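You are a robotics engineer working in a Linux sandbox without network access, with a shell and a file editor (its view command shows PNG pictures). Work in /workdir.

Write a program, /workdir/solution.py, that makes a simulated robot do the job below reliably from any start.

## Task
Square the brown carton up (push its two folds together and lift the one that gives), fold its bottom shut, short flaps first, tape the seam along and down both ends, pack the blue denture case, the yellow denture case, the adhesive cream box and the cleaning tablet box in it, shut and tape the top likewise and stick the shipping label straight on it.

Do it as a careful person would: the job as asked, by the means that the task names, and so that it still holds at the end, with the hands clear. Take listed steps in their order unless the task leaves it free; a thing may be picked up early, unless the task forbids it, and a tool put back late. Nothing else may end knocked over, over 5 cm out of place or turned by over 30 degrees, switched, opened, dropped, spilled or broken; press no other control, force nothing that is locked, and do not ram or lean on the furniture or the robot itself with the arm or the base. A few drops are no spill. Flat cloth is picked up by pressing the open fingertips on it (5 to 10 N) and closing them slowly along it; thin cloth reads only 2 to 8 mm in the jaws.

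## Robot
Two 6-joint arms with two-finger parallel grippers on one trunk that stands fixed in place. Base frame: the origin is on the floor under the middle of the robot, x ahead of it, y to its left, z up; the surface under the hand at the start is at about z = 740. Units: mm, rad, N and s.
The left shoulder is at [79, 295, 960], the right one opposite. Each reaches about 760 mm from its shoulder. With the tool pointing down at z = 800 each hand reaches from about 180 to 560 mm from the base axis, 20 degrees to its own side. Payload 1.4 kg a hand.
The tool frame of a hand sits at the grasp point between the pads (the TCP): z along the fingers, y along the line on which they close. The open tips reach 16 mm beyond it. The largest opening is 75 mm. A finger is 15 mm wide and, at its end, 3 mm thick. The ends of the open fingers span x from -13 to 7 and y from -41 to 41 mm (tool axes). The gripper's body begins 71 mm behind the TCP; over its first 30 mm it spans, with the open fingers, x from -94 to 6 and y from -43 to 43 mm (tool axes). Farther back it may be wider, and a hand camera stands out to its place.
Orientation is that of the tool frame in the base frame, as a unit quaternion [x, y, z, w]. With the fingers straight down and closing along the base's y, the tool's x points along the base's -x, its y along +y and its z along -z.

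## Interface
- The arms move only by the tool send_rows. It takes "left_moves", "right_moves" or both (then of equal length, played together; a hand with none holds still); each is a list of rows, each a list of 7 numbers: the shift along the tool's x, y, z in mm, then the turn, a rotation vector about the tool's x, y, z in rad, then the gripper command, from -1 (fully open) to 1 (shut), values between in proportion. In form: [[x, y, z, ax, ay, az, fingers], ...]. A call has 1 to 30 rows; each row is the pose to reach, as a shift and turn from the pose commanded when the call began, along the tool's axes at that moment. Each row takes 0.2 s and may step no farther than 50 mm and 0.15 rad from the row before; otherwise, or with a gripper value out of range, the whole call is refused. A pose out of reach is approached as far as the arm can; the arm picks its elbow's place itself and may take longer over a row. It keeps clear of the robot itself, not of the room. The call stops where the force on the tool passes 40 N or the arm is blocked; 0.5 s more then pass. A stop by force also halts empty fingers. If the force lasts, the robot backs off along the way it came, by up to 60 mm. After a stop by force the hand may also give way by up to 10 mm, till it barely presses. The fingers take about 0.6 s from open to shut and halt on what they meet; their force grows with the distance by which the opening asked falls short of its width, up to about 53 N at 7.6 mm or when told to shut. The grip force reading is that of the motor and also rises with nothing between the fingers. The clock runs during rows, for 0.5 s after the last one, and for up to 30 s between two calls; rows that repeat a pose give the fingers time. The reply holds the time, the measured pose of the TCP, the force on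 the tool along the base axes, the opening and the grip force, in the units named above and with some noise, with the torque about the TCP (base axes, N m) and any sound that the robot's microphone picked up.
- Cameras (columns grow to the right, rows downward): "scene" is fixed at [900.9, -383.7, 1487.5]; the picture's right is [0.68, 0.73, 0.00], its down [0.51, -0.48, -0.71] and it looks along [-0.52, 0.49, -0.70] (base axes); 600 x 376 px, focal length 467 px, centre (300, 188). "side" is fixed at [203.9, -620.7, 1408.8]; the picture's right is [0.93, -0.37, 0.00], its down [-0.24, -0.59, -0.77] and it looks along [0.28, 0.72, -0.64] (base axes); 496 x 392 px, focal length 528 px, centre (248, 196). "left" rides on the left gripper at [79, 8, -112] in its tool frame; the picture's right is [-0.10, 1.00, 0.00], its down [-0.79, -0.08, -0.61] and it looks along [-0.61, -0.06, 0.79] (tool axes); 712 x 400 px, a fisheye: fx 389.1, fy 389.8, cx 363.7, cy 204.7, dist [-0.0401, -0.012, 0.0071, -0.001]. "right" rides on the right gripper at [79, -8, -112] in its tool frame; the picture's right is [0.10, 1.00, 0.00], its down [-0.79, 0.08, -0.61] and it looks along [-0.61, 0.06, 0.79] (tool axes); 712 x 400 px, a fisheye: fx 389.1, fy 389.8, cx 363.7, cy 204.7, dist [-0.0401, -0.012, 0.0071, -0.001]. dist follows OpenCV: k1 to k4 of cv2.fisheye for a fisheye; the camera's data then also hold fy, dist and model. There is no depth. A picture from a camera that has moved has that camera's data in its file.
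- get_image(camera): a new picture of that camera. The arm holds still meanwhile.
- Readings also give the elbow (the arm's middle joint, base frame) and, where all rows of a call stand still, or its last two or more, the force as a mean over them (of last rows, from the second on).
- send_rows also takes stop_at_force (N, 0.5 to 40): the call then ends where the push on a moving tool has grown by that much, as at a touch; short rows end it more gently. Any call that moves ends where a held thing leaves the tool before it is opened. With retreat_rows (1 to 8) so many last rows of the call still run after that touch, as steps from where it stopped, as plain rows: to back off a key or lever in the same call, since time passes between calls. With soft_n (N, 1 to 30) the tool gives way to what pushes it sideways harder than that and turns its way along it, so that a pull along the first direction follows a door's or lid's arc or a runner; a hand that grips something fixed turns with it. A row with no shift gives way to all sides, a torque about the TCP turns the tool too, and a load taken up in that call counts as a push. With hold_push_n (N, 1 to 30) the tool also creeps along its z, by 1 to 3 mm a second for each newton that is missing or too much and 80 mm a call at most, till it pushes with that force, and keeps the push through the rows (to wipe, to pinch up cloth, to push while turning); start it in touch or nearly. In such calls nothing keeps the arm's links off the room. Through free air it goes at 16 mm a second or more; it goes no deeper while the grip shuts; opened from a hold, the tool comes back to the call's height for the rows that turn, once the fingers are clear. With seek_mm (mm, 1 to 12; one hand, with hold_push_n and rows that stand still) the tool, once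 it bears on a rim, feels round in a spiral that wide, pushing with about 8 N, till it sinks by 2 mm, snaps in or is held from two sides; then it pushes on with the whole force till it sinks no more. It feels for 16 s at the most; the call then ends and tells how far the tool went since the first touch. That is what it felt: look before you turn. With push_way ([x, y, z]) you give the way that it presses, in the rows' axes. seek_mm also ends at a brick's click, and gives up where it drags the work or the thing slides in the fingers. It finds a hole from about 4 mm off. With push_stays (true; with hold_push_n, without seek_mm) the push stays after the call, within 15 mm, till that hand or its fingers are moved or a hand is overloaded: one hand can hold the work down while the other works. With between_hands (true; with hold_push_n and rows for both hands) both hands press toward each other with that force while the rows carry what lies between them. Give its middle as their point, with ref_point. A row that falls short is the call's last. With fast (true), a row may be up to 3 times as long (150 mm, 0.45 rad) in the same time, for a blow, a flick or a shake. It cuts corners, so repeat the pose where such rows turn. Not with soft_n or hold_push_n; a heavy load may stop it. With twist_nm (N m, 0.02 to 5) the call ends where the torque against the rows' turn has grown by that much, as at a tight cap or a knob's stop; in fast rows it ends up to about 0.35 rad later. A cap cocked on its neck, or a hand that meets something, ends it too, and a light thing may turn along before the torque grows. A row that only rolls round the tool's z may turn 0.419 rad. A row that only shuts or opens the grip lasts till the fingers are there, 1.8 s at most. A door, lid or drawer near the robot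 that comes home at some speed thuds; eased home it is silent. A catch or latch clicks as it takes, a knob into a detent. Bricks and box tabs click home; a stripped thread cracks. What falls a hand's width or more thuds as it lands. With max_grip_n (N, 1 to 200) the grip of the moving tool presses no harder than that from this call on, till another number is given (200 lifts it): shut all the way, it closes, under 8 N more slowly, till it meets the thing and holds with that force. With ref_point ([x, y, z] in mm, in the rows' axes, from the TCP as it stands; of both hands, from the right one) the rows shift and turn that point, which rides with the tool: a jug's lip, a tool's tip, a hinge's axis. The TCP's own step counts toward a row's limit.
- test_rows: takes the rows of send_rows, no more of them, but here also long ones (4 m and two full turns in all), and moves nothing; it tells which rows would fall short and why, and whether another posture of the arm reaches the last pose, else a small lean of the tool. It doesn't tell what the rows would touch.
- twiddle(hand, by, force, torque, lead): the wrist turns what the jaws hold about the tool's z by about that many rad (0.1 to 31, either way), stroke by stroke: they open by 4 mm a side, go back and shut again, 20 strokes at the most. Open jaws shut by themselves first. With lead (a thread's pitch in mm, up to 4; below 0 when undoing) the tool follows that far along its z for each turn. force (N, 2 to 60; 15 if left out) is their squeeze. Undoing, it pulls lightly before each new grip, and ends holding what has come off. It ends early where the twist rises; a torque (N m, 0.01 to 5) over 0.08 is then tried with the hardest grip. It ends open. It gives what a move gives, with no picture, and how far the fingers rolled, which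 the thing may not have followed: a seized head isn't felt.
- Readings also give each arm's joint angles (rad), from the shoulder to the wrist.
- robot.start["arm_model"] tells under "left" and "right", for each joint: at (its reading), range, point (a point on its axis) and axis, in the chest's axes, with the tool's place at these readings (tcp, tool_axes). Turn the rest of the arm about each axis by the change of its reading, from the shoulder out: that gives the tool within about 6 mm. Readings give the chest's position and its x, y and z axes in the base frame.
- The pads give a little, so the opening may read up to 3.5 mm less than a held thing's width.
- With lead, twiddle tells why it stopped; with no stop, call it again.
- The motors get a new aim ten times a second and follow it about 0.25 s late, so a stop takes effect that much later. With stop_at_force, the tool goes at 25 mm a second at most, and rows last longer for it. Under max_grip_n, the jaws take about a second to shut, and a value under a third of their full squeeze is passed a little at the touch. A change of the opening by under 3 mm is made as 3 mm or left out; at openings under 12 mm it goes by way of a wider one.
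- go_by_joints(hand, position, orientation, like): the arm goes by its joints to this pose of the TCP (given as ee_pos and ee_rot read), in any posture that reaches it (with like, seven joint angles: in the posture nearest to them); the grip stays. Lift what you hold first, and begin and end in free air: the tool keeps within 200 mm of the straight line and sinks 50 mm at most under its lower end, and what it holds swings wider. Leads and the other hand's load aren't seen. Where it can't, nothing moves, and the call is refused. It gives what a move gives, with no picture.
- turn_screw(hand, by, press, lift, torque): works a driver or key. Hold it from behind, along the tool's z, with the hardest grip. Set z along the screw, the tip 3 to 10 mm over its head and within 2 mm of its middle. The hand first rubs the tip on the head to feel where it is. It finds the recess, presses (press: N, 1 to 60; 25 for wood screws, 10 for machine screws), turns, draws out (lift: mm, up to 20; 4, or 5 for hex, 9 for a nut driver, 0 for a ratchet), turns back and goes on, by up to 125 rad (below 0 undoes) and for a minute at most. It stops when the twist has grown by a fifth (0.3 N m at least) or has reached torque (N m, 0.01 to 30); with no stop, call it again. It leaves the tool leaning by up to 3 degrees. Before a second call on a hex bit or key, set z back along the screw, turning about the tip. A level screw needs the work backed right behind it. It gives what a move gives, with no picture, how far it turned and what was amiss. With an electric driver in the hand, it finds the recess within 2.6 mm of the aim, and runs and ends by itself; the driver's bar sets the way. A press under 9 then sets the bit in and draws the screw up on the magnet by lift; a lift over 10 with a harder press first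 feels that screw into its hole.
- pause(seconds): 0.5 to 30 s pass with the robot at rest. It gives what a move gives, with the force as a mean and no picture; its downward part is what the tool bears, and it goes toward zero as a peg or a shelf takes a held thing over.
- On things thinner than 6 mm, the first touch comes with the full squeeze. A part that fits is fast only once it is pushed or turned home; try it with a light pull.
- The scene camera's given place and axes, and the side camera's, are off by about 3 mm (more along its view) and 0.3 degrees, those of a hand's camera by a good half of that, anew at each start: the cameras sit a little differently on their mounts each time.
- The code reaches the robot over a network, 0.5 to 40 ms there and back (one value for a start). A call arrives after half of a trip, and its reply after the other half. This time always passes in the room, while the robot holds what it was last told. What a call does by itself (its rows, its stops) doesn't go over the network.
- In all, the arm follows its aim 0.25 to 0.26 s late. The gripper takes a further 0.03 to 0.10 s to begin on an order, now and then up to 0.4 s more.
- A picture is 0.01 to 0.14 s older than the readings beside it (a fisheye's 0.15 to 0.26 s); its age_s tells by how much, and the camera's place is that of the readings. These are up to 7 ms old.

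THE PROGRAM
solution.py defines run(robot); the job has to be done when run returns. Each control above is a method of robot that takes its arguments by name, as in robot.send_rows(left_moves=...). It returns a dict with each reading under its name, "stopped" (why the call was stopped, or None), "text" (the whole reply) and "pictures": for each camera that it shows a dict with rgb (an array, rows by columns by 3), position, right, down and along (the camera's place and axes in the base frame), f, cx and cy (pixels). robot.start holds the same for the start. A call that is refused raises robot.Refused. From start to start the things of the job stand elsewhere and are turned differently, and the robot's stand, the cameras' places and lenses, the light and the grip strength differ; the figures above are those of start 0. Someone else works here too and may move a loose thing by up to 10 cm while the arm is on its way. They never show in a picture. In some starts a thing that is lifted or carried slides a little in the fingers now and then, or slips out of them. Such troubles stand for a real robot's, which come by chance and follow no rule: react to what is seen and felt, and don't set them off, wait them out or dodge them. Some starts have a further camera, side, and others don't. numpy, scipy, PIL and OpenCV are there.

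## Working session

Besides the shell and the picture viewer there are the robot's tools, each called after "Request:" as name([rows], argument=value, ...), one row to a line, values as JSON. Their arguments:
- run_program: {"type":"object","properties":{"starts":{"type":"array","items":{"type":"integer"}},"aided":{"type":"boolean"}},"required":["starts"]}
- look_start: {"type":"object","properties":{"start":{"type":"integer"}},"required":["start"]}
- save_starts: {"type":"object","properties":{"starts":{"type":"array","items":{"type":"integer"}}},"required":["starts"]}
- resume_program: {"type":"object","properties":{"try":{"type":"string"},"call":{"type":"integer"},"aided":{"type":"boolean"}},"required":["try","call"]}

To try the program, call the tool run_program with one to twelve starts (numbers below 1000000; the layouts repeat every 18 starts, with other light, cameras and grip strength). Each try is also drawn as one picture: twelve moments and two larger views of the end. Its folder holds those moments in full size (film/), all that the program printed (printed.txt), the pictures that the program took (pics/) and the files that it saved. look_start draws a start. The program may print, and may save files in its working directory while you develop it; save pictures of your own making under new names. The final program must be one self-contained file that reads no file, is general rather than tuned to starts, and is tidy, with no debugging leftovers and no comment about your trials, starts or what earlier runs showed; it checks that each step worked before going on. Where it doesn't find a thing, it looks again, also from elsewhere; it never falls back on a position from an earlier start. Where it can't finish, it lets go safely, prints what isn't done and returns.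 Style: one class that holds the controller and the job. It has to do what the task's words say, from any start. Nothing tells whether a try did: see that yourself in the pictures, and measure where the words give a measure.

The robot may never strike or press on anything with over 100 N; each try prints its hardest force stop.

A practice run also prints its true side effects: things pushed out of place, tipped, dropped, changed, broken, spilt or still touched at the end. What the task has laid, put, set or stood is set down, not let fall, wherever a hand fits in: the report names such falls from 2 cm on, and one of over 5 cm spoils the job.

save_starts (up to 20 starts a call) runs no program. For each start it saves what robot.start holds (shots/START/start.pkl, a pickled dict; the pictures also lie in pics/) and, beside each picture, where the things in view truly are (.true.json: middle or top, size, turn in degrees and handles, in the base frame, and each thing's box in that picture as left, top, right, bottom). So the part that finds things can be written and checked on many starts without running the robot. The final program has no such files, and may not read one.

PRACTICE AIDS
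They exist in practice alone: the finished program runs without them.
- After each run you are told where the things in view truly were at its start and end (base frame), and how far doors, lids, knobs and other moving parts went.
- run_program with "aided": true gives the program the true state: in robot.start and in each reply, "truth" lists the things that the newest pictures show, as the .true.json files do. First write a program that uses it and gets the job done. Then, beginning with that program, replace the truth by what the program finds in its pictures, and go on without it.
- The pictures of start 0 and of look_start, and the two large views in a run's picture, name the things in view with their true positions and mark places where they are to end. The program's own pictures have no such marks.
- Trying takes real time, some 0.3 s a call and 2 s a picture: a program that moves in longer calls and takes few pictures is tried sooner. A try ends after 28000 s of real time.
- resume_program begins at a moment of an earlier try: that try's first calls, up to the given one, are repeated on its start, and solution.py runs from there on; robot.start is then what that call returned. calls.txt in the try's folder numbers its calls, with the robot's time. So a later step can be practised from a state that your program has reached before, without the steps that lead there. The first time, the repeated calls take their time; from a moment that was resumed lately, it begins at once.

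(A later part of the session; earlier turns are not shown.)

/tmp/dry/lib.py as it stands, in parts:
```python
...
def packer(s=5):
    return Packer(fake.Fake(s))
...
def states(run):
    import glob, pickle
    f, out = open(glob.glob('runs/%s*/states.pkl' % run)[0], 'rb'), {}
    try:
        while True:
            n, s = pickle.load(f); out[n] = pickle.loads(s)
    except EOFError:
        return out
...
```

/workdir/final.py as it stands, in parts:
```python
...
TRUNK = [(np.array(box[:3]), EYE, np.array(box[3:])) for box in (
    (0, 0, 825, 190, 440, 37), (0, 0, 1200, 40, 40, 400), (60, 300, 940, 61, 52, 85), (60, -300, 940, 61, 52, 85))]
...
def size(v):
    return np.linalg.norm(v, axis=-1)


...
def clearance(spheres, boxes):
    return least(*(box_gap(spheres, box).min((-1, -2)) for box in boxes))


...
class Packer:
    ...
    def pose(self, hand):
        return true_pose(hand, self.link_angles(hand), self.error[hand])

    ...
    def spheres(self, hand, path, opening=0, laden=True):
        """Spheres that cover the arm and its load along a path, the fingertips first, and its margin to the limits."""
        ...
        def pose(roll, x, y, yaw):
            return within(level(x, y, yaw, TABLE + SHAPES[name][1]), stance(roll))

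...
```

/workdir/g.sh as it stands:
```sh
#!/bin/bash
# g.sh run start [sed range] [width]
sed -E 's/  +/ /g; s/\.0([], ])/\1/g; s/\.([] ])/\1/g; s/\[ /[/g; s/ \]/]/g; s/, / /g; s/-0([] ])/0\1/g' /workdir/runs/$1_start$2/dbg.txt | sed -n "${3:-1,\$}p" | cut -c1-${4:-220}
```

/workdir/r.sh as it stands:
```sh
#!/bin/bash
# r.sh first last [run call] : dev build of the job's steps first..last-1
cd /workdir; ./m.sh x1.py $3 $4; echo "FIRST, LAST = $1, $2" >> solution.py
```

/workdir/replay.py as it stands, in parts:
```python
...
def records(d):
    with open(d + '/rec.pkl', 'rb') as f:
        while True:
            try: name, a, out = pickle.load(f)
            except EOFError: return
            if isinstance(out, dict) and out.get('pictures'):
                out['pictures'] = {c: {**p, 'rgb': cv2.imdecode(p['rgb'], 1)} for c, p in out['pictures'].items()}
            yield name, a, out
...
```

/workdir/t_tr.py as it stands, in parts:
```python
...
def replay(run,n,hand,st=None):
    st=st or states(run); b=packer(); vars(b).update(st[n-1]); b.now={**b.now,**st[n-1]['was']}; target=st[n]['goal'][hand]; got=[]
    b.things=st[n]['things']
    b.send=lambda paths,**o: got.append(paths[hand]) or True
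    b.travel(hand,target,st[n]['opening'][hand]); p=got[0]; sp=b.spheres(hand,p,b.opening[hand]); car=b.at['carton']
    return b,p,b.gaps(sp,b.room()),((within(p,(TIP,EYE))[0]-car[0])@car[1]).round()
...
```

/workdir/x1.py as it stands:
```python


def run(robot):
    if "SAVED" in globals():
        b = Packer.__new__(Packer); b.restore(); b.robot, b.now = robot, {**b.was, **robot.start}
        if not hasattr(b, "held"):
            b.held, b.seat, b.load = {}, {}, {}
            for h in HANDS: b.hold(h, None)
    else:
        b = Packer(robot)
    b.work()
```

View /workdir/v/a.png

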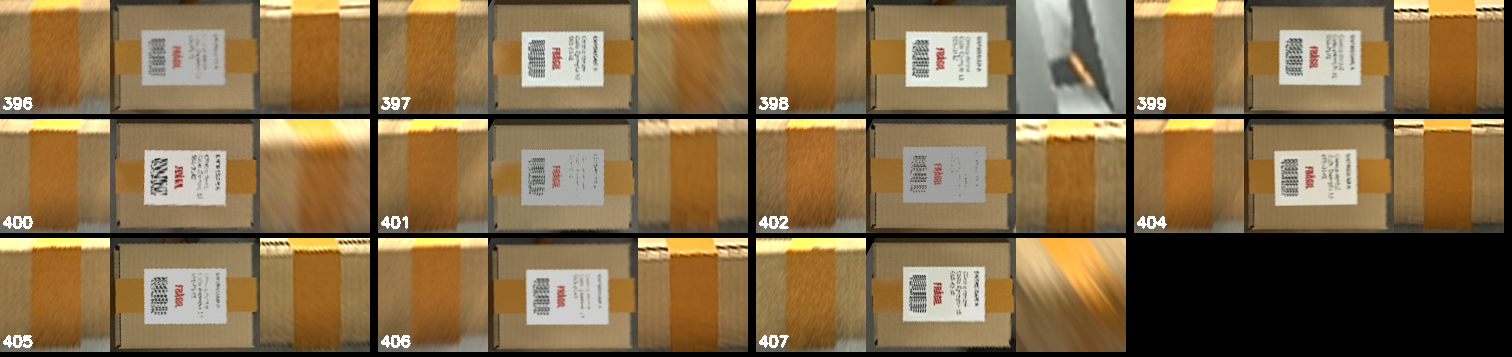

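```bash
cd /workdir; ./g.sh 114 404 | grep -B14 -A16 "GIVEWAY 792" | cut -c1-150; python3 t_rec.py 114_start404 787 798 | cut -c1-220; sed -n '/def travel(/,/def travel_both/p' f/20_arm.py
```

```text
739 push 97 |l [0 24 50] e [0 6 5] 1 F [-1 2 -8] |r [-60 -35 83] e [1 3 0] 1 F [0 -1 -2]
741 both |l [0 24 50] e [-1 6 5] 1 F [-1 2 -8] |r [-61 -21 148] e [0 2 0] 0 F [0 0 0]
 seen 749 carton q93
STAGE 749 1107s hold
754 down |r [15 22 125] e [0 0 3] 0 F [0 0 0]
757 down |r [14 49 113] e [-1 -2 3] 0 F [0 2 -1]
760 down |r [15 48 96] e [0 8 13] 2 F [1 0 -4]
764 down |r [17 23 56] e [2 3 7] 2 F [-1 -2 -8]
766 hold |r [17 20 51] e [2 4 5] 1 F [-1 -1 -11]
 seen 772 carton q95
STAGE 772 1128s take gun
 seen 776 gun q94
781 at gun |l [-43 -17 -22] e [1 0 1] 0 F [0 0 1]
STAGE 790 1157s tape
GIVEWAY 792 132.0
GIVEWAY 794 135.4
STAGE 795 1180s TROUBLE the left arm is stopped on its way
GIVEWAY 807 30.4
 seen 815 carton q89
 seen 822 carton q93
 seen 822 gun q93
STAGE 822 1224s hold
826 down |r [13 23 122] e [-2 1 -1] 0 F [0 0 0]
829 down |r [15 50 112] e [0 -1 1] 0 F [0 0 0]
832 down |r [15 44 91] e [0 4 8] 1 F [2 0 -3]
836 down |r [17 21 57] e [2 1 8] 2 F [0 -2 -6]
838 hold |r [17 18 51] e [2 2 5] 1 F [-1 0 -11]
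 seen 844 carton q96
STAGE 844 1244s take gun
 seen 848 gun q94
853 at gun |l [-44 -16 -23] e [0 1 0] 0 F [0 0 1]
787 1155.2 send_ {'left_': 1} ('l', [303.2, 468.8, 780.5], [0.5, 0.6, -8.3], 21.8, 52.0) 
788 1155.9 send_ {'left_': 1} ('l', [307.2, 474.3, 802.1], [0.9, -1.0, -6.9], 21.8, 51.9) 
789 1156.8 send_ {'left_': 1} ('l', [305.1, 472.1, 816.8], [0.5, -1.5, -5.9], 21.8, 51.4) 
790 1157.5 send_ {'left_': 1} ('l', [305.5, 473.3, 835.1], [1.3, -0.5, -6.3], 21.8, 51.9) 
791 1165.8 send_ {'left_': 20} ('l', [394.5, 253.4, 1034.6], [1.5, 0.0, -3.5], 21.8, 51.3) 
792 1170.9 send_ {'left_': 20} ('l', [326.5, 28.7, 1181.2], [4.2, 7.8, 6.4], 25.7, 52.1) 
793 1173.8 send_ {'left_': 9} ('l', [337.8, 46.4, 1193.2], [-0.2, 2.5, -4.7], 22.6, 47.3) 
794 1178.3 send_ {'left_': 15} ('l', [326.1, 30.3, 1184.6], [7.2, 7.8, 6.4], 25.4, 52.4) 
795 1180.8 send_ {'left_': 10} ('l', [337.6, 47.0, 1196.2], [-1.1, 2.6, -6.6], 22.2, 46.5) 
796 1188.6 send_ {'left_': 28} ('l', [468.5, 262.0, 1092.9], [-4.3, -0.2, -4.7], 21.8, 44.5) 
797 1194.6 send_ {'left_': 27} ('l', [306.4, 471.1, 834.0], [-0.9, -2.7, -3.5], 21.8, 43.9) 
798 1195.3 send_ {'left_': 1} ('l', [306.5, 472.3, 826.3], [0.0, 0.3, -1.7], 21.8, 44.1) 
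    def travel(self, hand, pose, opening=None, tries=2):
        """Goes through free air, along a curve of the joints that keeps clear of everything."""
        opening = self.opening[hand] if opening is None else opening
        boxes, other = self.room(), [self.standing(OTHER[hand])]
        first, last = motor_angles(hand, joined(self.goal[hand], pose), self.error[hand])[0]

        def curve(bulge, count=int(24 + abs(last - first).max() / 6)):
            t, bulge = np.linspace(0, 1, count)[:, None], vec(*bulge)
            q = first + (last - first) * t + 3 * t * (1 - t) * ((1 - t) * bulge[..., :6] + t * bulge[..., 6:])
            return true_pose(hand, np.clip(q, JOINT_LOW, JOINT_HIGH), self.error[hand])

        def score(*bulge):
            path = curve(bulge)
            gaps = self.gaps(self.spheres(hand, path, max(opening, self.opening[hand])), boxes, other)
            run = np.cumsum(size(np.diff(path[0], axis=-2, prepend=path[0][..., :1, :])), -1)
            wanted = least(35, gaps[..., :1] + run / 4, gaps[..., -1:] + (run[..., -1:] - run) / 4)
            cost = np.abs(vec(*bulge)).sum((-1, -2)) / 25 + run[..., -1] / 100
            return ((gaps - wanted) * 50 / (wanted.clip(5) + 15)).min(-1) - cost

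        bulge, best = np.zeros(12), score(*np.zeros((12, 1, 1)))[0]
        for reach in (20, 45, 80):
            if best < -9 - reach / 10:
                wider = search(score, *[(-reach, reach)] * 12, crowd=48, rounds=10)
                bulge, best = max((bulge, best), wider, key=lambda found: found[1])
        G = self.gaps(self.spheres(hand, curve(bulge, 61), opening), boxes, other); say("travel", hand, round(best), vec(G[0], G.min(), G[-1]).round()) if best < -30 or G[-1] < -3 or G.min() < min(G[0], G[-1], 15) - 3 else 0  #DEV
        if best < -100 or self.gaps(self.spheres(hand, pose, opening), boxes, other) < -25:
            raise RuntimeError(f"the {hand} arm finds no way")
        self.relax(hand)
        self.opening[hand] = opening
        path = curve(bulge, 201)
        pace = (self.gaps(self.spheres(hand, path, opening), boxes, other)[1:] / 35).clip(0.35, 1)
        spent = np.cumsum(strides(path, 28, 6) / pace + 0.015)
        marks = np.searchsorted(spent, np.linspace(0, spent[-1], int(spent[-1]) + 1)[1:]) + 1
        self.send({hand: row(path, marks)})
        self.give_way(hand, 45)
        if apart(self.goal[hand], pose) > 30:
            if tries == 1:
                raise RuntimeError(f"the {hand} arm is stopped on its way")
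            self.travel(hand, pose, tries=tries - 1)

    def travel_both(self, poses, opening):
```

```bash
cd /workdir; cat > t_x.py <<'E'
from lib import *
import replay
St=states('114_start404'); recs=list(replay.records('runs/114_start404'))
for n in (791,792,793,794):
    b=packer(); vars(b).update(St[n]); b.now=recs[n][2]
    P=b.pose('left'); L=b.spheres('left',P,22); R=b.spheres('right',b.pose('right'),14)
    d=size(L[0][0][:,None]-R[0][0][None])-L[1][:,None]-R[1][None]
    o=np.dstack(np.unravel_index(np.argsort(d,None),d.shape))[0][:3]
    print(n,P[0].round(),'z',P[1][:,2].round(2),[(int(i)-len(L[1]),int(j)-len(R[1]),L[0][0][i].round(),round(d[i,j])) for i,j in o],'trunk',round(float(clearance(L,TRUNK))),'R',b.now['right_ee_pos'],b.now['right_contact_force'],b.now['right_elbow'],'T',b.now['left_torque'])
print(TRUNK)
E
python3 t_x.py
```

```text
791 [ 398.  252. 1025.] z [ 0.6 -0.3 -0.7] [(-18, -10, array([ 374.,  174., 1044.]), 46), (-11, -10, array([350.,  96., 969.]), 53), (-11, -11, array([350.,  96., 969.]), 71)] trunk 46 R [416.6, 83.3, 851.1] [-0.9, 3.1, 11.9] [263.0, -172.0, 1106.0] T [0.32, 0.03, 0.11]
792 [ 346.   27. 1162.] z [ 0.6 -0.7  0.4] [(-13, -10, array([431.,  20., 994.]), -17), (-14, -11, array([ 441.,    8., 1000.]), -16), (-14, -10, array([ 441.,    8., 1000.]), -15)] trunk 39 R [429.0, 48.5, 850.7] [-0.1, -14.9, 12.8] [272.0, -189.0, 1105.9] T [1.36, -1.4, 1.09]
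793 [ 357.   41. 1170.] z [ 0.7 -0.6  0.4] [(-15, -10, array([ 431.,   31., 1018.]), -25), (-13, -10, array([ 452.,   45., 1007.]), -14), (-12, -10, array([ 441.,   56., 1000.]), -10)] trunk 39 R [428.0, 51.3, 850.8] [-0.7, -10.8, 14.6] [269.0, -187.0, 1109.0] T [0.52, -0.19, 0.19]
794 [ 346.   27. 1166.] z [ 0.6 -0.7  0.4] [(-13, -10, array([433.,  19., 999.]), -16), (-13, -11, array([433.,  19., 999.]), -15), (-12, -10, array([423.,  31., 992.]), -14)] trunk 39 R [427.6, 51.4, 850.8] [-1.8, -13.0, 14.9] [269.1, -186.0, 1109.1] T [1.23, -1.7, 0.93]
[(array([  0,   0, 825]), array([[1., 0., 0.],
       [0., 1., 0.],
       [0., 0., 1.]]), array([190, 440,  37])), (array([   0,    0, 1200]), array([[1., 0., 0.],
       [0., 1., 0.],
       [0., 0., 1.]]), array([ 40,  40, 400])), (array([ 60, 300, 940]), array([[1., 0., 0.],
       [0., 1., 0.],
       [0., 0., 1.]]), array([61, 52, 85])), (array([  60, -300,  940]), array([[1., 0., 0.],
       [0., 1., 0.],
       [0., 0., 1.]]), array([61, 52, 85]))]
```

```bash
cd /workdir; ./r.sh 0 11; cp solution.py src/dev_119.py; ./final.sh > /dev/null; cp final.py src/final_119.py; cp -r f src/f_119; cp final.py solution.py; python3 -m py_compile solution.py; tail -n 22 solution.py
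```

```text
    def work(self):
        steps = {
            "finding the things": self.get_bearings,
            "squaring the carton": self.square_up,
            "laying the tape gun ready": self.ready_gun,
            "standing the carton on end": self.stand_up,
            "shutting and taping its bottom": self.close_end,
            "turning it over": self.turn_over,
            "packing it": self.pack,
            "shutting and taping its top": self.close_end,
            "sticking the label on": self.stick_label,
        }
        for k, step in enumerate(steps.values()):
            if trouble := self.achieve(step):
                print(f"Not done, as {trouble}:", ", ".join(list(steps)[k:]))
                break
        if self.gun_home and (trouble := self.achieve(self.return_gun)):
            print(f"Not done, as {trouble}: putting the tape gun back")


def run(robot):
    Packer(robot).work()
```

Request:
run_program(starts=[408,409,410,411,412,413,415,417,418,421,422,423], aided=false)

```text
start 408: the program ran to its end; ended at 1454 s after 1030 calls; force stops 0; side effects: none; picture: runs/119_start408/film.png
truly, at the start (base frame, mm): blue denture case middle [419.0, 524.0, 758.0], turned -60.0 degrees; brown carton inside top [252.0, 359.0, 813.0], turned -59.0 degrees; yellow denture case middle [497.0, 419.0, 758.0], turned -50.0 degrees; adhesive cream box middle [444.0, 98.0, 752.0], turned -81.0 degrees; cleaning tablet box middle [572.0, 327.0, 757.0], turned 71.0 degrees; shipping label middle [563.0, 124.0, 815.0], turned -70.0 degrees; brown carton left top flap middle [343.0, 444.0, 748.0], turned to 0.0 degrees (shut 90.0, open 0.0); brown carton left wall middle [275.0, 402.0, 748.0], turned to 2.0 degrees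 (shut 90.0, open 0.0); brown carton front top flap middle [359.0, 424.0, 742.0], turned to 0.0 degrees (shut 90.0, open 0.0); brown carton left bottom flap middle [206.0, 361.0, 748.0], turned to 0.0 degrees (shut 90.0, open 0.0); brown carton front bottom flap middle [216.0, 337.0, 742.0], turned to 0.0 degrees (shut 90.0, open 0.0); brown carton back top flap middle [432.0, 305.0, 751.0], turned to 0.0 degrees (shut 90.0, open 0.0); brown carton back wall middle [360.0, 261.0, 751.0], turned to 178.0 degrees (shut 90.0, open 0.0); red tape gun middle [197.0, 561.0, 769.0], turned 45.0 degrees; brown carton right top flap middle [442.0, 281.0, 744.0], turned to -0.0 degrees (shut 90.0, open 0.0); brown carton right wall middle [374.0, 240.0, 744.0], turned to 2.0 degrees (shut 90.0, open 0.0)
truly, at the end (base frame, mm): brown carton middle [365.0, 266.0, 790.0], turned 21.0 degrees; shipping label middle [391.0, 198.0, 840.0], turned -69.0 degrees; red tape gun middle [197.0, 566.0, 769.0], turned 47.0 degrees; brown carton left top flap middle [334.0, 177.0, 834.0], turned to 89.9 degrees (shut 90.0, open 0.0); brown carton front top flap middle [378.0, 232.0, 838.0], turned to 90.2 degrees (shut 90.0, open 0.0); brown carton left wall middle [301.0, 164.0, 790.0], turned to 89.7 degrees (shut 90.0, open 0.0); brown carton back top flap middle [405.0, 165.0, 838.0], turned to 90.0 degrees (shut 90.0, open 0.0); brown carton right top flap middle [448.0, 221.0, 834.0], turned to 89.9 degrees (shut 90.0, open 0.0); brown carton back wall middle [417.0, 132.0, 790.0], turned to 90.3 degrees (shut 90.0, open 0.0); brown carton right wall middle [482.0, 234.0, 790.0], turned to 89.7 degrees (shut 90.0, open 0.0); door lever middle [-189.0, 413.0, 1021.0], turned to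 -0.0 degrees (shut 0.0, open 40.0); carton leaflet middle [592.0, 571.0, 873.0], turned -48.0 degrees
truly, parts that move: brown carton left top flap turns from 90 (shut) to 0 (open) degrees: 0 at the start, 0 to 127.7 on the way, 89.9 at the end; brown carton left wall turns from 90 (shut) to 0 (open) degrees: 2 at the start, 2 to 135 on the way, 89.7 at the end; brown carton front top flap turns from 90 (shut) to 0 (open) degrees: 0 at the start, -41 to 90.4 on the way, 90.2 at the end; brown carton left bottom flap turns from 90 (shut) to 0 (open) degrees: 0 at the start, 0 to 125 on the way, 89.6 at the end; brown carton front bottom flap turns from 90 (shut) to 0 (open) degrees: 0 at the start, -41.1 to 90.3 on the way, 90.1 at the end; brown carton back top flap turns from 90 (shut) to 0 (open) degrees: 0 at the start, -41.1 to 90 on the way, 90 at the end; brown carton back wall turns from 90 (shut) to 0 (open) degrees: 178 at the start, 45 to 178 on the way, 90.3 at the end; brown carton right top flap turns from 90 (shut) to 0 (open) degrees: -0 at the start, -0 to 127.5 on the way, 89.9 at the end

start 409: the program ran to its end; ended at 1783 s after 1231 calls; force stops 0; side effects: none; picture: runs/119_start409/film.png
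truly, at the start (base frame, mm): blue denture case middle [607.0, 269.0, 758.0], turned -48.0 degrees; brown carton inside top [363.0, 169.0, 813.0], turned -82.0 degrees; yellow denture case middle [635.0, 148.0, 758.0], turned -91.0 degrees; adhesive cream box middle [548.0, -145.0, 752.0], turned 93.0 degrees; cleaning tablet box middle [643.0, 52.0, 757.0], turned 2.0 degrees; shipping label middle [632.0, -140.0, 815.0], turned -106.0 degrees; brown carton left bottom flap middle [322.0, 189.0, 748.0], turned to 0.0 degrees (shut 90.0, open 0.0); brown carton front bottom flap middle [321.0, 164.0, 742.0], turned to 0.0 degrees (shut 90.0, open 0.0); brown carton left wall middle [401.0, 200.0, 748.0], turned to 2.0 degrees (shut 90.0, open 0.0); brown carton left top flap middle [480.0, 211.0, 748.0], turned to 0.0 degrees (shut 90.0, open 0.0); brown carton front top flap middle [488.0, 187.0, 742.0], turned to 0.0 degrees (shut 90.0, open 0.0); brown carton back bottom flap middle [340.0, 25.0, 751.0], turned to 0.0 degrees (shut 90.0, open 0.0); brown carton back wall middle [424.0, 37.0, 751.0], turned to 178.0 degrees (shut 90.0, open 0.0); brown carton right bottom flap middle [348.0, 1.0, 744.0], turned to -0.0 degrees (shut 90.0, open 0.0); brown carton right wall middle [427.0, 11.0, 744.0], turned to 2.0 degrees (shut 90.0, open 0.0); brown carton back top flap middle [507.0, 48.0, 751.0], turned to 0.0 degrees (shut 90.0, open 0.0)
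truly, at the end (base frame, mm): brown carton middle [393.0, 112.0, 790.0], turned 26.0 degrees; shipping label middle [422.0, 46.0, 840.0], turned -64.0 degrees; brown carton front top flap middle [408.0, 80.0, 838.0], turned to 90.3 degrees (shut 90.0, open 0.0); red tape gun middle [506.0, 454.0, 769.0], turned 9.0 degrees; brown carton right top flap middle [480.0, 75.0, 834.0], turned to 90.0 degrees (shut 90.0, open 0.0); brown carton right wall middle [512.0, 91.0, 790.0], turned to 89.4 degrees (shut 90.0, open 0.0); brown carton left top flap middle [370.0, 21.0, 834.0], turned to 90.0 degrees (shut 90.0, open 0.0); brown carton back top flap middle [442.0, 16.0, 838.0], turned to 90.3 degrees (shut 90.0, open 0.0); brown carton left wall middle [338.0, 5.0, 790.0], turned to 89.4 degrees (shut 90.0, open 0.0); brown carton back wall middle [458.0, -16.0, 790.0], turned to 90.6 degrees (shut 90.0, open 0.0); door lever middle [92.0, 557.0, 1021.0], turned to -0.0 degrees (shut 0.0, open 40.0); carton leaflet middle [802.0, 237.0, 873.0], turned -88.0 degrees
truly, parts that move: brown carton left bottom flap turns from 90 (shut) to 0 (open) degrees: 0 at the start, 0 to 128.1 on the way, 89.7 at the end; brown carton front bottom flap turns from 90 (shut) to 0 (open) degrees: 0 at the start, -40.6 to 90.3 on the way, 90.1 at the end; brown carton left wall turns from 90 (shut) to 0 (open) degrees: 2 at the start, 2 to 135 on the way, 89.4 at the end; brown carton left top flap turns from 90 (shut) to 0 (open) degrees: 0 at the start, 0 to 130.8 on the way, 90 at the end; brown carton front top flap turns from 90 (shut) to 0 (open) degrees: 0 at the start, -40 to 90.3 on the way, 90.3 at the end; brown carton back bottom flap turns from 90 (shut) to 0 (open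) degrees: 0 at the start, -40.6 to 90.3 on the way, 90 at the end; brown carton back wall turns from 90 (shut) to 0 (open) degrees: 178 at the start, 45 to 178 on the way, 90.6 at the end; brown carton right bottom flap turns from 90 (shut) to 0 (open) degrees: -0 at the start, -0 to 128.9 on the way, 89.7 at the end

start 410: the program ran to its end; ended at 1486 s after 1042 calls; force stops 0; side effects: none; picture: runs/119_start410/film.png
truly, at the start (base frame, mm): blue denture case middle [584.0, 205.0, 758.0], turned -77.0 degrees; brown carton inside top [361.0, 161.0, 813.0], turned -85.0 degrees; yellow denture case middle [605.0, 84.0, 758.0], turned -87.0 degrees; adhesive cream box middle [483.0, -221.0, 752.0], turned -49.0 degrees; cleaning tablet box middle [604.0, -17.0, 757.0], turned 80.0 degrees; shipping label middle [601.0, -204.0, 815.0], turned -84.0 degrees; brown carton left bottom flap middle [322.0, 183.0, 748.0], turned to 0.0 degrees (shut 90.0, open 0.0); brown carton left wall middle [401.0, 190.0, 748.0], turned to 2.0 degrees (shut 90.0, open 0.0); brown carton front bottom flap middle [320.0, 158.0, 742.0], turned to 0.0 degrees (shut 90.0, open 0.0); brown carton left top flap middle [481.0, 196.0, 748.0], turned to 0.0 degrees (shut 90.0, open 0.0); brown carton front top flap middle [487.0, 171.0, 742.0], turned to 0.0 degrees (shut 90.0, open 0.0); brown carton back bottom flap middle [331.0, 18.0, 751.0], turned to 0.0 degrees (shut 90.0, open 0.0); brown carton back wall middle [415.0, 25.0, 751.0], turned to 178.0 degrees (shut 90.0, open 0.0); brown carton right bottom flap middle [337.0, -6.0, 744.0], turned to -0.0 degrees (shut 90.0, open 0.0); brown carton right wall middle [417.0, 0.0, 744.0], turned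 to 2.0 degrees (shut 90.0, open 0.0); red tape gun middle [464.0, 373.0, 769.0], turned 8.0 degrees
truly, at the end (base frame, mm): brown carton middle [388.0, 95.0, 790.0], turned 21.0 degrees; shipping label middle [411.0, 29.0, 840.0], turned -69.0 degrees; red tape gun middle [461.0, 372.0, 769.0], turned 8.0 degrees; brown carton front top flap middle [401.0, 62.0, 838.0], turned to 90.3 degrees (shut 90.0, open 0.0); brown carton left top flap middle [356.0, 7.0, 834.0], turned to 89.9 degrees (shut 90.0, open 0.0); brown carton right top flap middle [471.0, 50.0, 834.0], turned to 89.9 degrees (shut 90.0, open 0.0); brown carton back top flap middle [426.0, -6.0, 838.0], turned to 90.1 degrees (shut 90.0, open 0.0); brown carton left wall middle [323.0, -6.0, 790.0], turned to 89.8 degrees (shut 90.0, open 0.0); brown carton right wall middle [504.0, 62.0, 790.0], turned to 89.8 degrees (shut 90.0, open 0.0); brown carton back wall middle [439.0, -39.0, 790.0], turned to 90.2 degrees (shut 90.0, open 0.0); door lever middle [45.0, 483.0, 1021.0], turned to -0.0 degrees (shut 0.0, open 40.0); carton leaflet middle [766.0, 204.0, 873.0], turned -83.0 degrees
truly, parts that move: brown carton left bottom flap turns from 90 (shut) to 0 (open) degrees: 0 at the start, 0 to 124.6 on the way, 89.7 at the end; brown carton left wall turns from 90 (shut) to 0 (open) degrees: 2 at the start, 2 to 135 on the way, 89.8 at the end; brown carton front bottom flap turns from 90 (shut) to 0 (open) degrees: 0 at the start, -41.4 to 90.3 on the way, 90.1 at the end; brown carton left top flap turns from 90 (shut) to 0 (open) degrees: 0 at the start, 0 to 128.8 on the way, 89.9 at the end; brown carton front top flap turns from 90 (shut) to 0 (open) degrees: 0 at the start,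 -40.5 to 90.3 on the way, 90.3 at the end; brown carton back bottom flap turns from 90 (shut) to 0 (open) degrees: 0 at the start, -40.8 to 89.8 on the way, 89.7 at the end; brown carton back wall turns from 90 (shut) to 0 (open) degrees: 178 at the start, 45 to 178 on the way, 90.2 at the end; brown carton right bottom flap turns from 90 (shut) to 0 (open) degrees: -0 at the start, -0 to 125.2 on the way, 89.7 at the end

start 411: the program ran to its end; ended at 1439 s after 1061 calls; force stops 0; side effects: none; picture: runs/119_start411/film.png
truly, at the start (base frame, mm): brown carton middle [302.0, 140.0, 742.0], turned -83.0 degrees; blue denture case middle [500.0, 223.0, 758.0], turned -108.0 degrees; brown carton inside top [260.0, 135.0, 813.0], turned -83.0 degrees; yellow denture case middle [506.0, 123.0, 758.0], turned 10.0 degrees; adhesive cream box middle [371.0, -131.0, 752.0], turned 11.0 degrees; cleaning tablet box middle [504.0, -69.0, 757.0], turned 49.0 degrees; shipping label middle [497.0, -210.0, 815.0], turned -112.0 degrees; brown carton left wall middle [299.0, 165.0, 748.0], turned to 2.0 degrees (shut 90.0, open 0.0); brown carton left top flap middle [378.0, 174.0, 748.0], turned to 0.0 degrees (shut 90.0, open 0.0); red tape gun middle [355.0, 354.0, 769.0], turned 4.0 degrees; brown carton front top flap middle [385.0, 150.0, 742.0], turned to 0.0 degrees (shut 90.0, open 0.0); brown carton left bottom flap middle [219.0, 155.0, 748.0], turned to 0.0 degrees (shut 90.0, open 0.0); brown carton front bottom flap middle [218.0, 130.0, 742.0], turned to 0.0 degrees (shut 90.0, open 0.0); brown carton back wall middle [318.0, 1.0, 751.0], turned to 178.0 degrees (shut 90.0, open 0.0); brown carton back top flap middle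 [402.0, 11.0, 751.0], turned to 0.0 degrees (shut 90.0, open 0.0); brown carton back bottom flap middle [235.0, -9.0, 751.0], turned to 0.0 degrees (shut 90.0, open 0.0)
truly, at the end (base frame, mm): brown carton middle [379.0, 103.0, 790.0], turned 22.0 degrees; shipping label middle [404.0, 34.0, 840.0], turned -69.0 degrees; red tape gun middle [353.0, 355.0, 769.0], turned 4.0 degrees; brown carton front top flap middle [392.0, 70.0, 838.0], turned to 90.2 degrees (shut 90.0, open 0.0); brown carton left top flap middle [349.0, 14.0, 834.0], turned to 89.9 degrees (shut 90.0, open 0.0); brown carton left wall middle [316.0, 0.0, 790.0], turned to 89.6 degrees (shut 90.0, open 0.0); brown carton right top flap middle [463.0, 59.0, 834.0], turned to 89.9 degrees (shut 90.0, open 0.0); brown carton back top flap middle [420.0, 3.0, 838.0], turned to 89.9 degrees (shut 90.0, open 0.0); brown carton back wall middle [433.0, -30.0, 790.0], turned to 90.4 degrees (shut 90.0, open 0.0); door lever middle [-25.0, 502.0, 1021.0], turned to -0.0 degrees (shut 0.0, open 40.0)
truly, parts that move: brown carton left wall turns from 90 (shut) to 0 (open) degrees: 2 at the start, 2 to 135 on the way, 89.6 at the end; brown carton left top flap turns from 90 (shut) to 0 (open) degrees: 0 at the start, -1.4 to 127.1 on the way, 89.9 at the end; brown carton front top flap turns from 90 (shut) to 0 (open) degrees: 0 at the start, -40.8 to 90.3 on the way, 90.2 at the end; brown carton left bottom flap turns from 90 (shut) to 0 (open) degrees: 0 at the start, 0 to 123.1 on the way, 89.7 at the end; brown carton front bottom flap turns from 90 (shut) to 0 (open) degrees: 0 at the start, -40.4 to 90.3 on the way, 90.2 at the end; brown carton back wall turns from 90 (shut) to 0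 (open) degrees: 178 at the start, 45 to 178 on the way, 90.4 at the end; brown carton back top flap turns from 90 (shut) to 0 (open) degrees: 0 at the start, -40.3 to 90.1 on the way, 89.9 at the end; brown carton back bottom flap turns from 90 (shut) to 0 (open) degrees: 0 at the start, -46.4 to 90.3 on the way, 90.1 at the end

start 412: the program ran to its end; ended at 1567 s after 1161 calls; force stops 0; side effects: none; picture: runs/119_start412/film.png
truly, at the start (base frame, mm): blue denture case middle [597.0, 158.0, 758.0], turned 160.0 degrees; brown carton inside top [383.0, 145.0, 813.0], turned -97.0 degrees; yellow denture case middle [586.0, 47.0, 758.0], turned -73.0 degrees; adhesive cream box middle [305.0, -203.0, 752.0], turned -29.0 degrees; cleaning tablet box middle [580.0, -84.0, 757.0], turned -94.0 degrees; shipping label middle [499.0, -221.0, 815.0], turned -97.0 degrees; brown carton left bottom flap middle [349.0, 174.0, 748.0], turned to 0.0 degrees (shut 90.0, open 0.0); brown carton front bottom flap middle [342.0, 150.0, 742.0], turned to 0.0 degrees (shut 90.0, open 0.0); brown carton back bottom flap middle [326.0, 11.0, 751.0], turned to 0.0 degrees (shut 90.0, open 0.0); brown carton left wall middle [428.0, 165.0, 748.0], turned to 2.0 degrees (shut 90.0, open 0.0); brown carton right bottom flap middle [327.0, -15.0, 744.0], turned to -0.0 degrees (shut 90.0, open 0.0); brown carton back wall middle [409.0, 1.0, 751.0], turned to 178.0 degrees (shut 90.0, open 0.0); brown carton right wall middle [406.0, -24.0, 744.0], turned to 2.0 degrees (shut 90.0, open 0.0); brown carton left top flap middle [507.0, 156.0, 748.0], turned to 0.0 degrees (shut 90.0, open 0.0); brown carton front top flap middle [508.0, 131.0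, 742.0], turned to 0.0 degrees (shut 90.0, open 0.0); brown carton back top flap middle [492.0, -8.0, 751.0], turned to 0.0 degrees (shut 90.0, open 0.0)
truly, at the end (base frame, mm): brown carton middle [366.0, 105.0, 790.0], turned 29.0 degrees; shipping label middle [399.0, 42.0, 840.0], turned -62.0 degrees; brown carton front top flap middle [383.0, 74.0, 838.0], turned to 90.3 degrees (shut 90.0, open 0.0); brown carton right top flap middle [455.0, 71.0, 834.0], turned to 89.9 degrees (shut 90.0, open 0.0); brown carton right wall middle [486.0, 88.0, 790.0], turned to 89.7 degrees (shut 90.0, open 0.0); brown carton back top flap middle [419.0, 10.0, 838.0], turned to 89.7 degrees (shut 90.0, open 0.0); brown carton left top flap middle [347.0, 13.0, 834.0], turned to 89.9 degrees (shut 90.0, open 0.0); red tape gun middle [492.0, 348.0, 769.0], turned -2.0 degrees; brown carton back wall middle [436.0, -21.0, 790.0], turned to 90.3 degrees (shut 90.0, open 0.0); brown carton left wall middle [316.0, -5.0, 790.0], turned to 89.7 degrees (shut 90.0, open 0.0); door lever middle [112.0, 536.0, 1021.0], turned to -0.0 degrees (shut 0.0, open 40.0); carton leaflet middle [752.0, 102.0, 873.0], turned -97.0 degrees
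truly, parts that move: brown carton left bottom flap turns from 90 (shut) to 0 (open) degrees: 0 at the start, 0 to 127.3 on the way, 89.6 at the end; brown carton front bottom flap turns from 90 (shut) to 0 (open) degrees: 0 at the start, -41.2 to 90.3 on the way, 90 at the end; brown carton back bottom flap turns from 90 (shut) to 0 (open) degrees: 0 at the start, -39.8 to 90 on the way, 90 at the end; brown carton left wall turns from 90 (shut) to 0 (open) degrees: 2 at the start, 2 to 135 on the way, 89.7 at the end; brown carton right bottom flap turns from 90 (shut) to 0 (open) degrees: -0 at the start, -0 to 125.9 on the way, 89.7 at the end; brown carton back wall turns from 90 (shut) to 0 (open) degrees: 178 at the start, 45 to 178 on the way, 90.3 at the end; brown carton right wall turns from 90 (shut) to 0 (open) degrees: 2 at the start, 2 to 135 on the way, 89.7 at the end; brown carton left top flap turns from 90 (shut) to 0 (open) degrees: 0 at the start, 0 to 125.3 on the way, 89.9 at the end

start 413: the program ran to its end; ended at 1529 s after 1067 calls; force stops 0; side effects: none; picture: runs/119_start413/film.png
truly, at the start (base frame, mm): blue denture case middle [625.0, 80.0, 758.0], turned -92.0 degrees; brown carton inside top [392.0, 59.0, 813.0], turned -104.0 degrees; yellow denture case middle [598.0, -28.0, 758.0], turned -99.0 degrees; adhesive cream box middle [460.0, -283.0, 752.0], turned 50.0 degrees; cleaning tablet box middle [593.0, -128.0, 757.0], turned -82.0 degrees; shipping label middle [568.0, -305.0, 815.0], turned -94.0 degrees; brown carton left bottom flap middle [362.0, 93.0, 748.0], turned to 0.0 degrees (shut 90.0, open 0.0); brown carton front bottom flap middle [352.0, 69.0, 742.0], turned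 to 0.0 degrees (shut 90.0, open 0.0); brown carton left wall middle [439.0, 73.0, 748.0], turned to 2.0 degrees (shut 90.0, open 0.0); brown carton back bottom flap middle [318.0, -67.0, 751.0], turned to 0.0 degrees (shut 90.0, open 0.0); red tape gun middle [474.0, 262.0, 769.0], turned 0.0 degrees; brown carton left top flap middle [517.0, 54.0, 748.0], turned to 0.0 degrees (shut 90.0, open 0.0); brown carton right bottom flap middle [316.0, -92.0, 744.0], turned to -0.0 degrees (shut 90.0, open 0.0); brown carton back wall middle [400.0, -87.0, 751.0], turned to 178.0 degrees (shut 90.0, open 0.0); brown carton front top flap middle [515.0, 29.0, 742.0], turned to 0.0 degrees (shut 90.0, open 0.0); brown carton right wall middle [394.0, -111.0, 744.0], turned to 2.0 degrees (shut 90.0, open 0.0)
truly, at the end (base frame, mm): brown carton middle [390.0, 31.0, 790.0], turned 20.0 degrees; shipping label middle [412.0, -36.0, 840.0], turned -70.0 degrees; brown carton front top flap middle [403.0, -2.0, 838.0], turned to 90.3 degrees (shut 90.0, open 0.0); brown carton right top flap middle [473.0, -15.0, 834.0], turned to 89.9 degrees (shut 90.0, open 0.0); brown carton left top flap middle [358.0, -57.0, 834.0], turned to 89.9 degrees (shut 90.0, open 0.0); red tape gun middle [472.0, 265.0, 769.0], turned 0.0 degrees; brown carton back top flap middle [428.0, -70.0, 838.0], turned to 90.2 degrees (shut 90.0, open 0.0); brown carton right wall middle [506.0, -3.0, 790.0], turned to 89.7 degrees (shut 90.0, open 0.0); brown carton left wall middle [325.0, -70.0, 790.0], turned to 89.7 degrees (shut 90.0, open 0.0); brown carton back wall middle [441.0, -104.0, 790.0], turned to 90.3 degrees (shut 90.0, open 0.0); door lever middle [127.0, 467.0, 1021.0], turned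 to -0.0 degrees (shut 0.0, open 40.0); carton leaflet middle [770.0, 32.0, 873.0], turned -95.0 degrees
truly, parts that move: brown carton left bottom flap turns from 90 (shut) to 0 (open) degrees: 0 at the start, 0 to 122.8 on the way, 89.7 at the end; brown carton front bottom flap turns from 90 (shut) to 0 (open) degrees: 0 at the start, -41.1 to 90.3 on the way, 90.1 at the end; brown carton left wall turns from 90 (shut) to 0 (open) degrees: 2 at the start, 2 to 135 on the way, 89.7 at the end; brown carton back bottom flap turns from 90 (shut) to 0 (open) degrees: 0 at the start, -40.3 to 90.1 on the way, 90 at the end; brown carton left top flap turns from 90 (shut) to 0 (open) degrees: 0 at the start, 0 to 119.9 on the way, 89.9 at the end; brown carton right bottom flap turns from 90 (shut) to 0 (open) degrees: -0 at the start, -0 to 125.2 on the way, 89.7 at the end; brown carton back wall turns from 90 (shut) to 0 (open) degrees: 178 at the start, 45 to 178 on the way, 90.3 at the end; brown carton front top flap turns from 90 (shut) to 0 (open) degrees: 0 at the start, -40.6 to 90.3 on the way, 90.3 at the end

start 415: the program ran to its end; ended at 1557 s after 1128 calls; force stops 0; side effects: none; picture: runs/119_start415/film.png
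truly, at the start (base frame, mm): blue denture case middle [654.0, 243.0, 758.0], turned -100.0 degrees; brown carton inside top [388.0, 163.0, 813.0], turned -74.0 degrees; yellow denture case middle [638.0, 110.0, 758.0], turned -86.0 degrees; adhesive cream box middle [358.0, -191.0, 752.0], turned -176.0 degrees; cleaning tablet box middle [685.0, -70.0, 757.0], turned 149.0 degrees; shipping label middle [636.0, -207.0, 815.0], turned -104.0 degrees; brown carton left bottom flap middle [344.0, 177.0, 748.0], turned to 0.0 degrees (shut 90.0, open 0.0); brown carton front bottom flap middle [348.0, 152.0, 742.0], turned to 0.0 degrees (shut 90.0, open 0.0); brown carton left wall middle [421.0, 199.0, 748.0], turned to 2.0 degrees (shut 90.0, open 0.0); brown carton left top flap middle [498.0, 220.0, 748.0], turned to 0.0 degrees (shut 90.0, open 0.0); brown carton front top flap middle [509.0, 197.0, 742.0], turned to 0.0 degrees (shut 90.0, open 0.0); brown carton back bottom flap middle [385.0, 17.0, 751.0], turned to 0.0 degrees (shut 90.0, open 0.0); brown carton back wall middle [466.0, 40.0, 751.0], turned to 178.0 degrees (shut 90.0, open 0.0); brown carton right bottom flap middle [396.0, -6.0, 744.0], turned to -0.0 degrees (shut 90.0, open 0.0); brown carton right wall middle [473.0, 15.0, 744.0], turned to 2.0 degrees (shut 90.0, open 0.0); brown carton back top flap middle [547.0, 63.0, 751.0], turned to 0.0 degrees (shut 90.0, open 0.0)
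truly, at the end (base frame, mm): brown carton middle [391.0, 103.0, 790.0], turned 27.0 degrees; shipping label middle [422.0, 40.0, 840.0], turned -63.0 degrees; brown carton front top flap middle [407.0, 71.0, 838.0], turned to 90.3 degrees (shut 90.0, open 0.0); brown carton right top flap middle [479.0, 66.0, 834.0], turned to 90.0 degrees (shut 90.0, open 0.0); brown carton right wall middle [510.0, 83.0, 790.0], turned to 89.0 degrees (shut 90.0, open 0.0); red tape gun middle [542.0, 378.0, 769.0], turned -2.0 degrees; brown carton back top flap middle [441.0, 8.0, 838.0], turned to 90.3 degrees (shut 90.0, open 0.0); brown carton left top flap middle [369.0, 12.0, 834.0], turned to 90.0 degrees (shut 90.0, open 0.0); brown carton left wall middle [338.0, -5.0, 790.0], turned to 89.0 degrees (shut 90.0, open 0.0); brown carton back wall middle [457.0, -24.0, 790.0], turned to 91.0 degrees (shut 90.0, open 0.0); door lever middle [138.0, 553.0, 1021.0], turned to -0.0 degrees (shut 0.0, open 40.0); carton leaflet middle [806.0, 189.0, 873.0], turned -95.0 degrees
truly, parts that move: brown carton left bottom flap turns from 90 (shut) to 0 (open) degrees: 0 at the start, 0 to 125.9 on the way, 89.7 at the end; brown carton front bottom flap turns from 90 (shut) to 0 (open) degrees: 0 at the start, -40.8 to 90.3 on the way, 90.1 at the end; brown carton left wall turns from 90 (shut) to 0 (open) degrees: 2 at the start, 2 to 135 on the way, 89 at the end; brown carton left top flap turns from 90 (shut) to 0 (open) degrees: 0 at the start, 0 to 125 on the way, 90 at the end; brown carton front top flap turns from 90 (shut) to 0 (open) degrees: 0 at the start, -40.1 to 90.3 on the way, 90.3 at the end; brown carton back bottom flap turns from 90 (shut) to 0 (open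) degrees: 0 at the start, -40.4 to 90 on the way, 90 at the end; brown carton back wall turns from 90 (shut) to 0 (open) degrees: 178 at the start, 45 to 178 on the way, 91 at the end; brown carton right bottom flap turns from 90 (shut) to 0 (open) degrees: -0 at the start, -0 to 129 on the way, 89.7 at the end

start 417: the program ran to its end; ended at 1538 s after 1115 calls; force stops 0; side effects: none; picture: runs/119_start417/film.png
truly, at the start (base frame, mm): blue denture case middle [545.0, 272.0, 758.0], turned -75.0 degrees; brown carton inside top [306.0, 206.0, 813.0], turned -76.0 degrees; yellow denture case middle [557.0, 115.0, 758.0], turned -71.0 degrees; adhesive cream box middle [379.0, -65.0, 752.0], turned 47.0 degrees; cleaning tablet box middle [660.0, -66.0, 757.0], turned 113.0 degrees; shipping label middle [522.0, -109.0, 815.0], turned -85.0 degrees; brown carton left wall middle [340.0, 241.0, 748.0], turned to 2.0 degrees (shut 90.0, open 0.0); brown carton left top flap middle [418.0, 260.0, 748.0], turned to 0.0 degrees (shut 90.0, open 0.0); brown carton front top flap middle [428.0, 237.0, 742.0], turned to 0.0 degrees (shut 90.0, open 0.0); brown carton left bottom flap middle [263.0, 221.0, 748.0], turned to 0.0 degrees (shut 90.0, open 0.0); brown carton front bottom flap middle [265.0, 196.0, 742.0], turned to 0.0 degrees (shut 90.0, open 0.0); red tape gun middle [420.0, 433.0, 769.0], turned 4.0 degrees; brown carton back wall middle [381.0, 81.0, 751.0], turned to 178.0 degrees (shut 90.0, open 0.0); brown carton back top flap middle [462.0, 101.0, 751.0], turned to 0.0 degrees (shut 90.0, open 0.0); brown carton right wall middle [387.0, 56.0, 744.0], turned to 2.0 degrees (shut 90.0, open 0.0); brown carton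 right top flap middle [464.0, 76.0, 744.0], turned to -0.0 degrees (shut 90.0, open 0.0)
truly, at the end (base frame, mm): brown carton middle [370.0, 94.0, 790.0], turned 27.0 degrees; shipping label middle [407.0, 30.0, 840.0], turned -63.0 degrees; red tape gun middle [418.0, 434.0, 769.0], turned 4.0 degrees; brown carton front top flap middle [387.0, 62.0, 838.0], turned to 90.3 degrees (shut 90.0, open 0.0); brown carton right top flap middle [459.0, 59.0, 834.0], turned to 90.0 degrees (shut 90.0, open 0.0); brown carton right wall middle [491.0, 76.0, 790.0], turned to 88.9 degrees (shut 90.0, open 0.0); brown carton left top flap middle [350.0, 3.0, 834.0], turned to 89.9 degrees (shut 90.0, open 0.0); brown carton back top flap middle [422.0, -1.0, 838.0], turned to 90.2 degrees (shut 90.0, open 0.0); brown carton left wall middle [319.0, -14.0, 790.0], turned to 88.9 degrees (shut 90.0, open 0.0); brown carton back wall middle [439.0, -32.0, 790.0], turned to 91.1 degrees (shut 90.0, open 0.0); carton leaflet middle [718.0, 260.0, 873.0], turned -82.0 degrees; label feeder middle [533.0, -99.0, 777.0], turned -73.0 degrees
truly, parts that move: brown carton left wall turns from 90 (shut) to 0 (open) degrees: 2 at the start, 2 to 135 on the way, 88.9 at the end; brown carton left top flap turns from 90 (shut) to 0 (open) degrees: 0 at the start, -0.7 to 123.8 on the way, 89.9 at the end; brown carton front top flap turns from 90 (shut) to 0 (open) degrees: 0 at the start, -40.1 to 90.3 on the way, 90.3 at the end; brown carton left bottom flap turns from 90 (shut) to 0 (open) degrees: 0 at the start, 0 to 126.1 on the way, 89.8 at the end; brown carton front bottom flap turns from 90 (shut) to 0 (open) degrees: 0 at the start, -41.1 to 90.3 on the way, 90.1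 at the end; brown carton back wall turns from 90 (shut) to 0 (open) degrees: 178 at the start, 45 to 178 on the way, 91.1 at the end; brown carton back top flap turns from 90 (shut) to 0 (open) degrees: 0 at the start, -40.3 to 90.3 on the way, 90.2 at the end; brown carton right wall turns from 90 (shut) to 0 (open) degrees: 2 at the start, 2 to 135 on the way, 88.9 at the end

start 418: the program ran to its end; ended at 1683 s after 1169 calls; force stops 0; side effects: none; picture: runs/119_start418/film.png
truly, at the start (base frame, mm): blue denture case middle [664.0, 164.0, 758.0], turned -92.0 degrees; brown carton inside top [444.0, 134.0, 813.0], turned -96.0 degrees; yellow denture case middle [639.0, -38.0, 758.0], turned 8.0 degrees; adhesive cream box middle [388.0, -142.0, 752.0], turned 152.0 degrees; cleaning tablet box middle [672.0, -154.0, 757.0], turned 167.0 degrees; shipping label middle [536.0, -253.0, 815.0], turned -99.0 degrees; brown carton left bottom flap middle [409.0, 163.0, 748.0], turned to 0.0 degrees (shut 90.0, open 0.0); brown carton front bottom flap middle [403.0, 138.0, 742.0], turned to 0.0 degrees (shut 90.0, open 0.0); brown carton back bottom flap middle [389.0, -1.0, 751.0], turned to 0.0 degrees (shut 90.0, open 0.0); brown carton left wall middle [488.0, 155.0, 748.0], turned to 2.0 degrees (shut 90.0, open 0.0); brown carton right bottom flap middle [391.0, -26.0, 744.0], turned to -0.0 degrees (shut 90.0, open 0.0); door lever middle [161.0, 495.0, 1021.0], turned to -0.0 degrees (shut 0.0, open 40.0); brown carton back wall middle [473.0, -9.0, 751.0], turned to 178.0 degrees (shut 90.0, open 0.0); brown carton right wall middle [470.0, -34.0, 744.0], turned to 2.0 degrees (shut 90.0, open 0.0); brown carton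 left top flap middle [568.0, 147.0, 748.0], turned to 0.0 degrees (shut 90.0, open 0.0); brown carton front top flap middle [570.0, 122.0, 742.0], turned to 0.0 degrees (shut 90.0, open 0.0)
truly, at the end (base frame, mm): brown carton middle [417.0, 89.0, 790.0], turned 21.0 degrees; shipping label middle [445.0, 20.0, 840.0], turned -70.0 degrees; brown carton front top flap middle [430.0, 56.0, 838.0], turned to 90.2 degrees (shut 90.0, open 0.0); brown carton left top flap middle [385.0, 0.0, 834.0], turned to 89.9 degrees (shut 90.0, open 0.0); red tape gun middle [563.0, 311.0, 769.0], turned -3.0 degrees; brown carton right top flap middle [500.0, 44.0, 834.0], turned to 89.9 degrees (shut 90.0, open 0.0); brown carton back top flap middle [455.0, -12.0, 838.0], turned to 90.0 degrees (shut 90.0, open 0.0); brown carton left wall middle [352.0, -12.0, 790.0], turned to 90.0 degrees (shut 90.0, open 0.0); brown carton right wall middle [533.0, 56.0, 790.0], turned to 90.0 degrees (shut 90.0, open 0.0); brown carton back wall middle [468.0, -45.0, 790.0], turned to 90.0 degrees (shut 90.0, open 0.0); door lever middle [161.0, 495.0, 1021.0], turned to -0.0 degrees (shut 0.0, open 40.0); carton leaflet middle [833.0, 108.0, 873.0], turned -91.0 degrees
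truly, parts that move: brown carton left bottom flap turns from 90 (shut) to 0 (open) degrees: 0 at the start, 0 to 121.8 on the way, 89.7 at the end; brown carton front bottom flap turns from 90 (shut) to 0 (open) degrees: 0 at the start, -40.8 to 90.3 on the way, 90.1 at the end; brown carton back bottom flap turns from 90 (shut) to 0 (open) degrees: 0 at the start, -40.9 to 90 on the way, 90 at the end; brown carton left wall turns from 90 (shut) to 0 (open) degrees: 2 at the start, 2 to 135 on the way, 90 at the end; brown carton right bottom flap turns from 90 (shut) to 0 (open) degrees: -0 at the start, -0 to 130 on the way, 89.7 at the end; door lever turns from 0 (shut) to 40 (open) degrees: -0 at the start, -0 to -0 on the way, -0 at the end; brown carton back wall turns from 90 (shut) to 0 (open) degrees: 178 at the start, 45 to 178 on the way, 90 at the end; brown carton right wall turns from 90 (shut) to 0 (open) degrees: 2 at the start, 2 to 135 on the way, 90 at the end

start 421: the program ran to its end; ended at 1580 s after 1107 calls; force stops 0; side effects: none; picture: runs/119_start421/film.png
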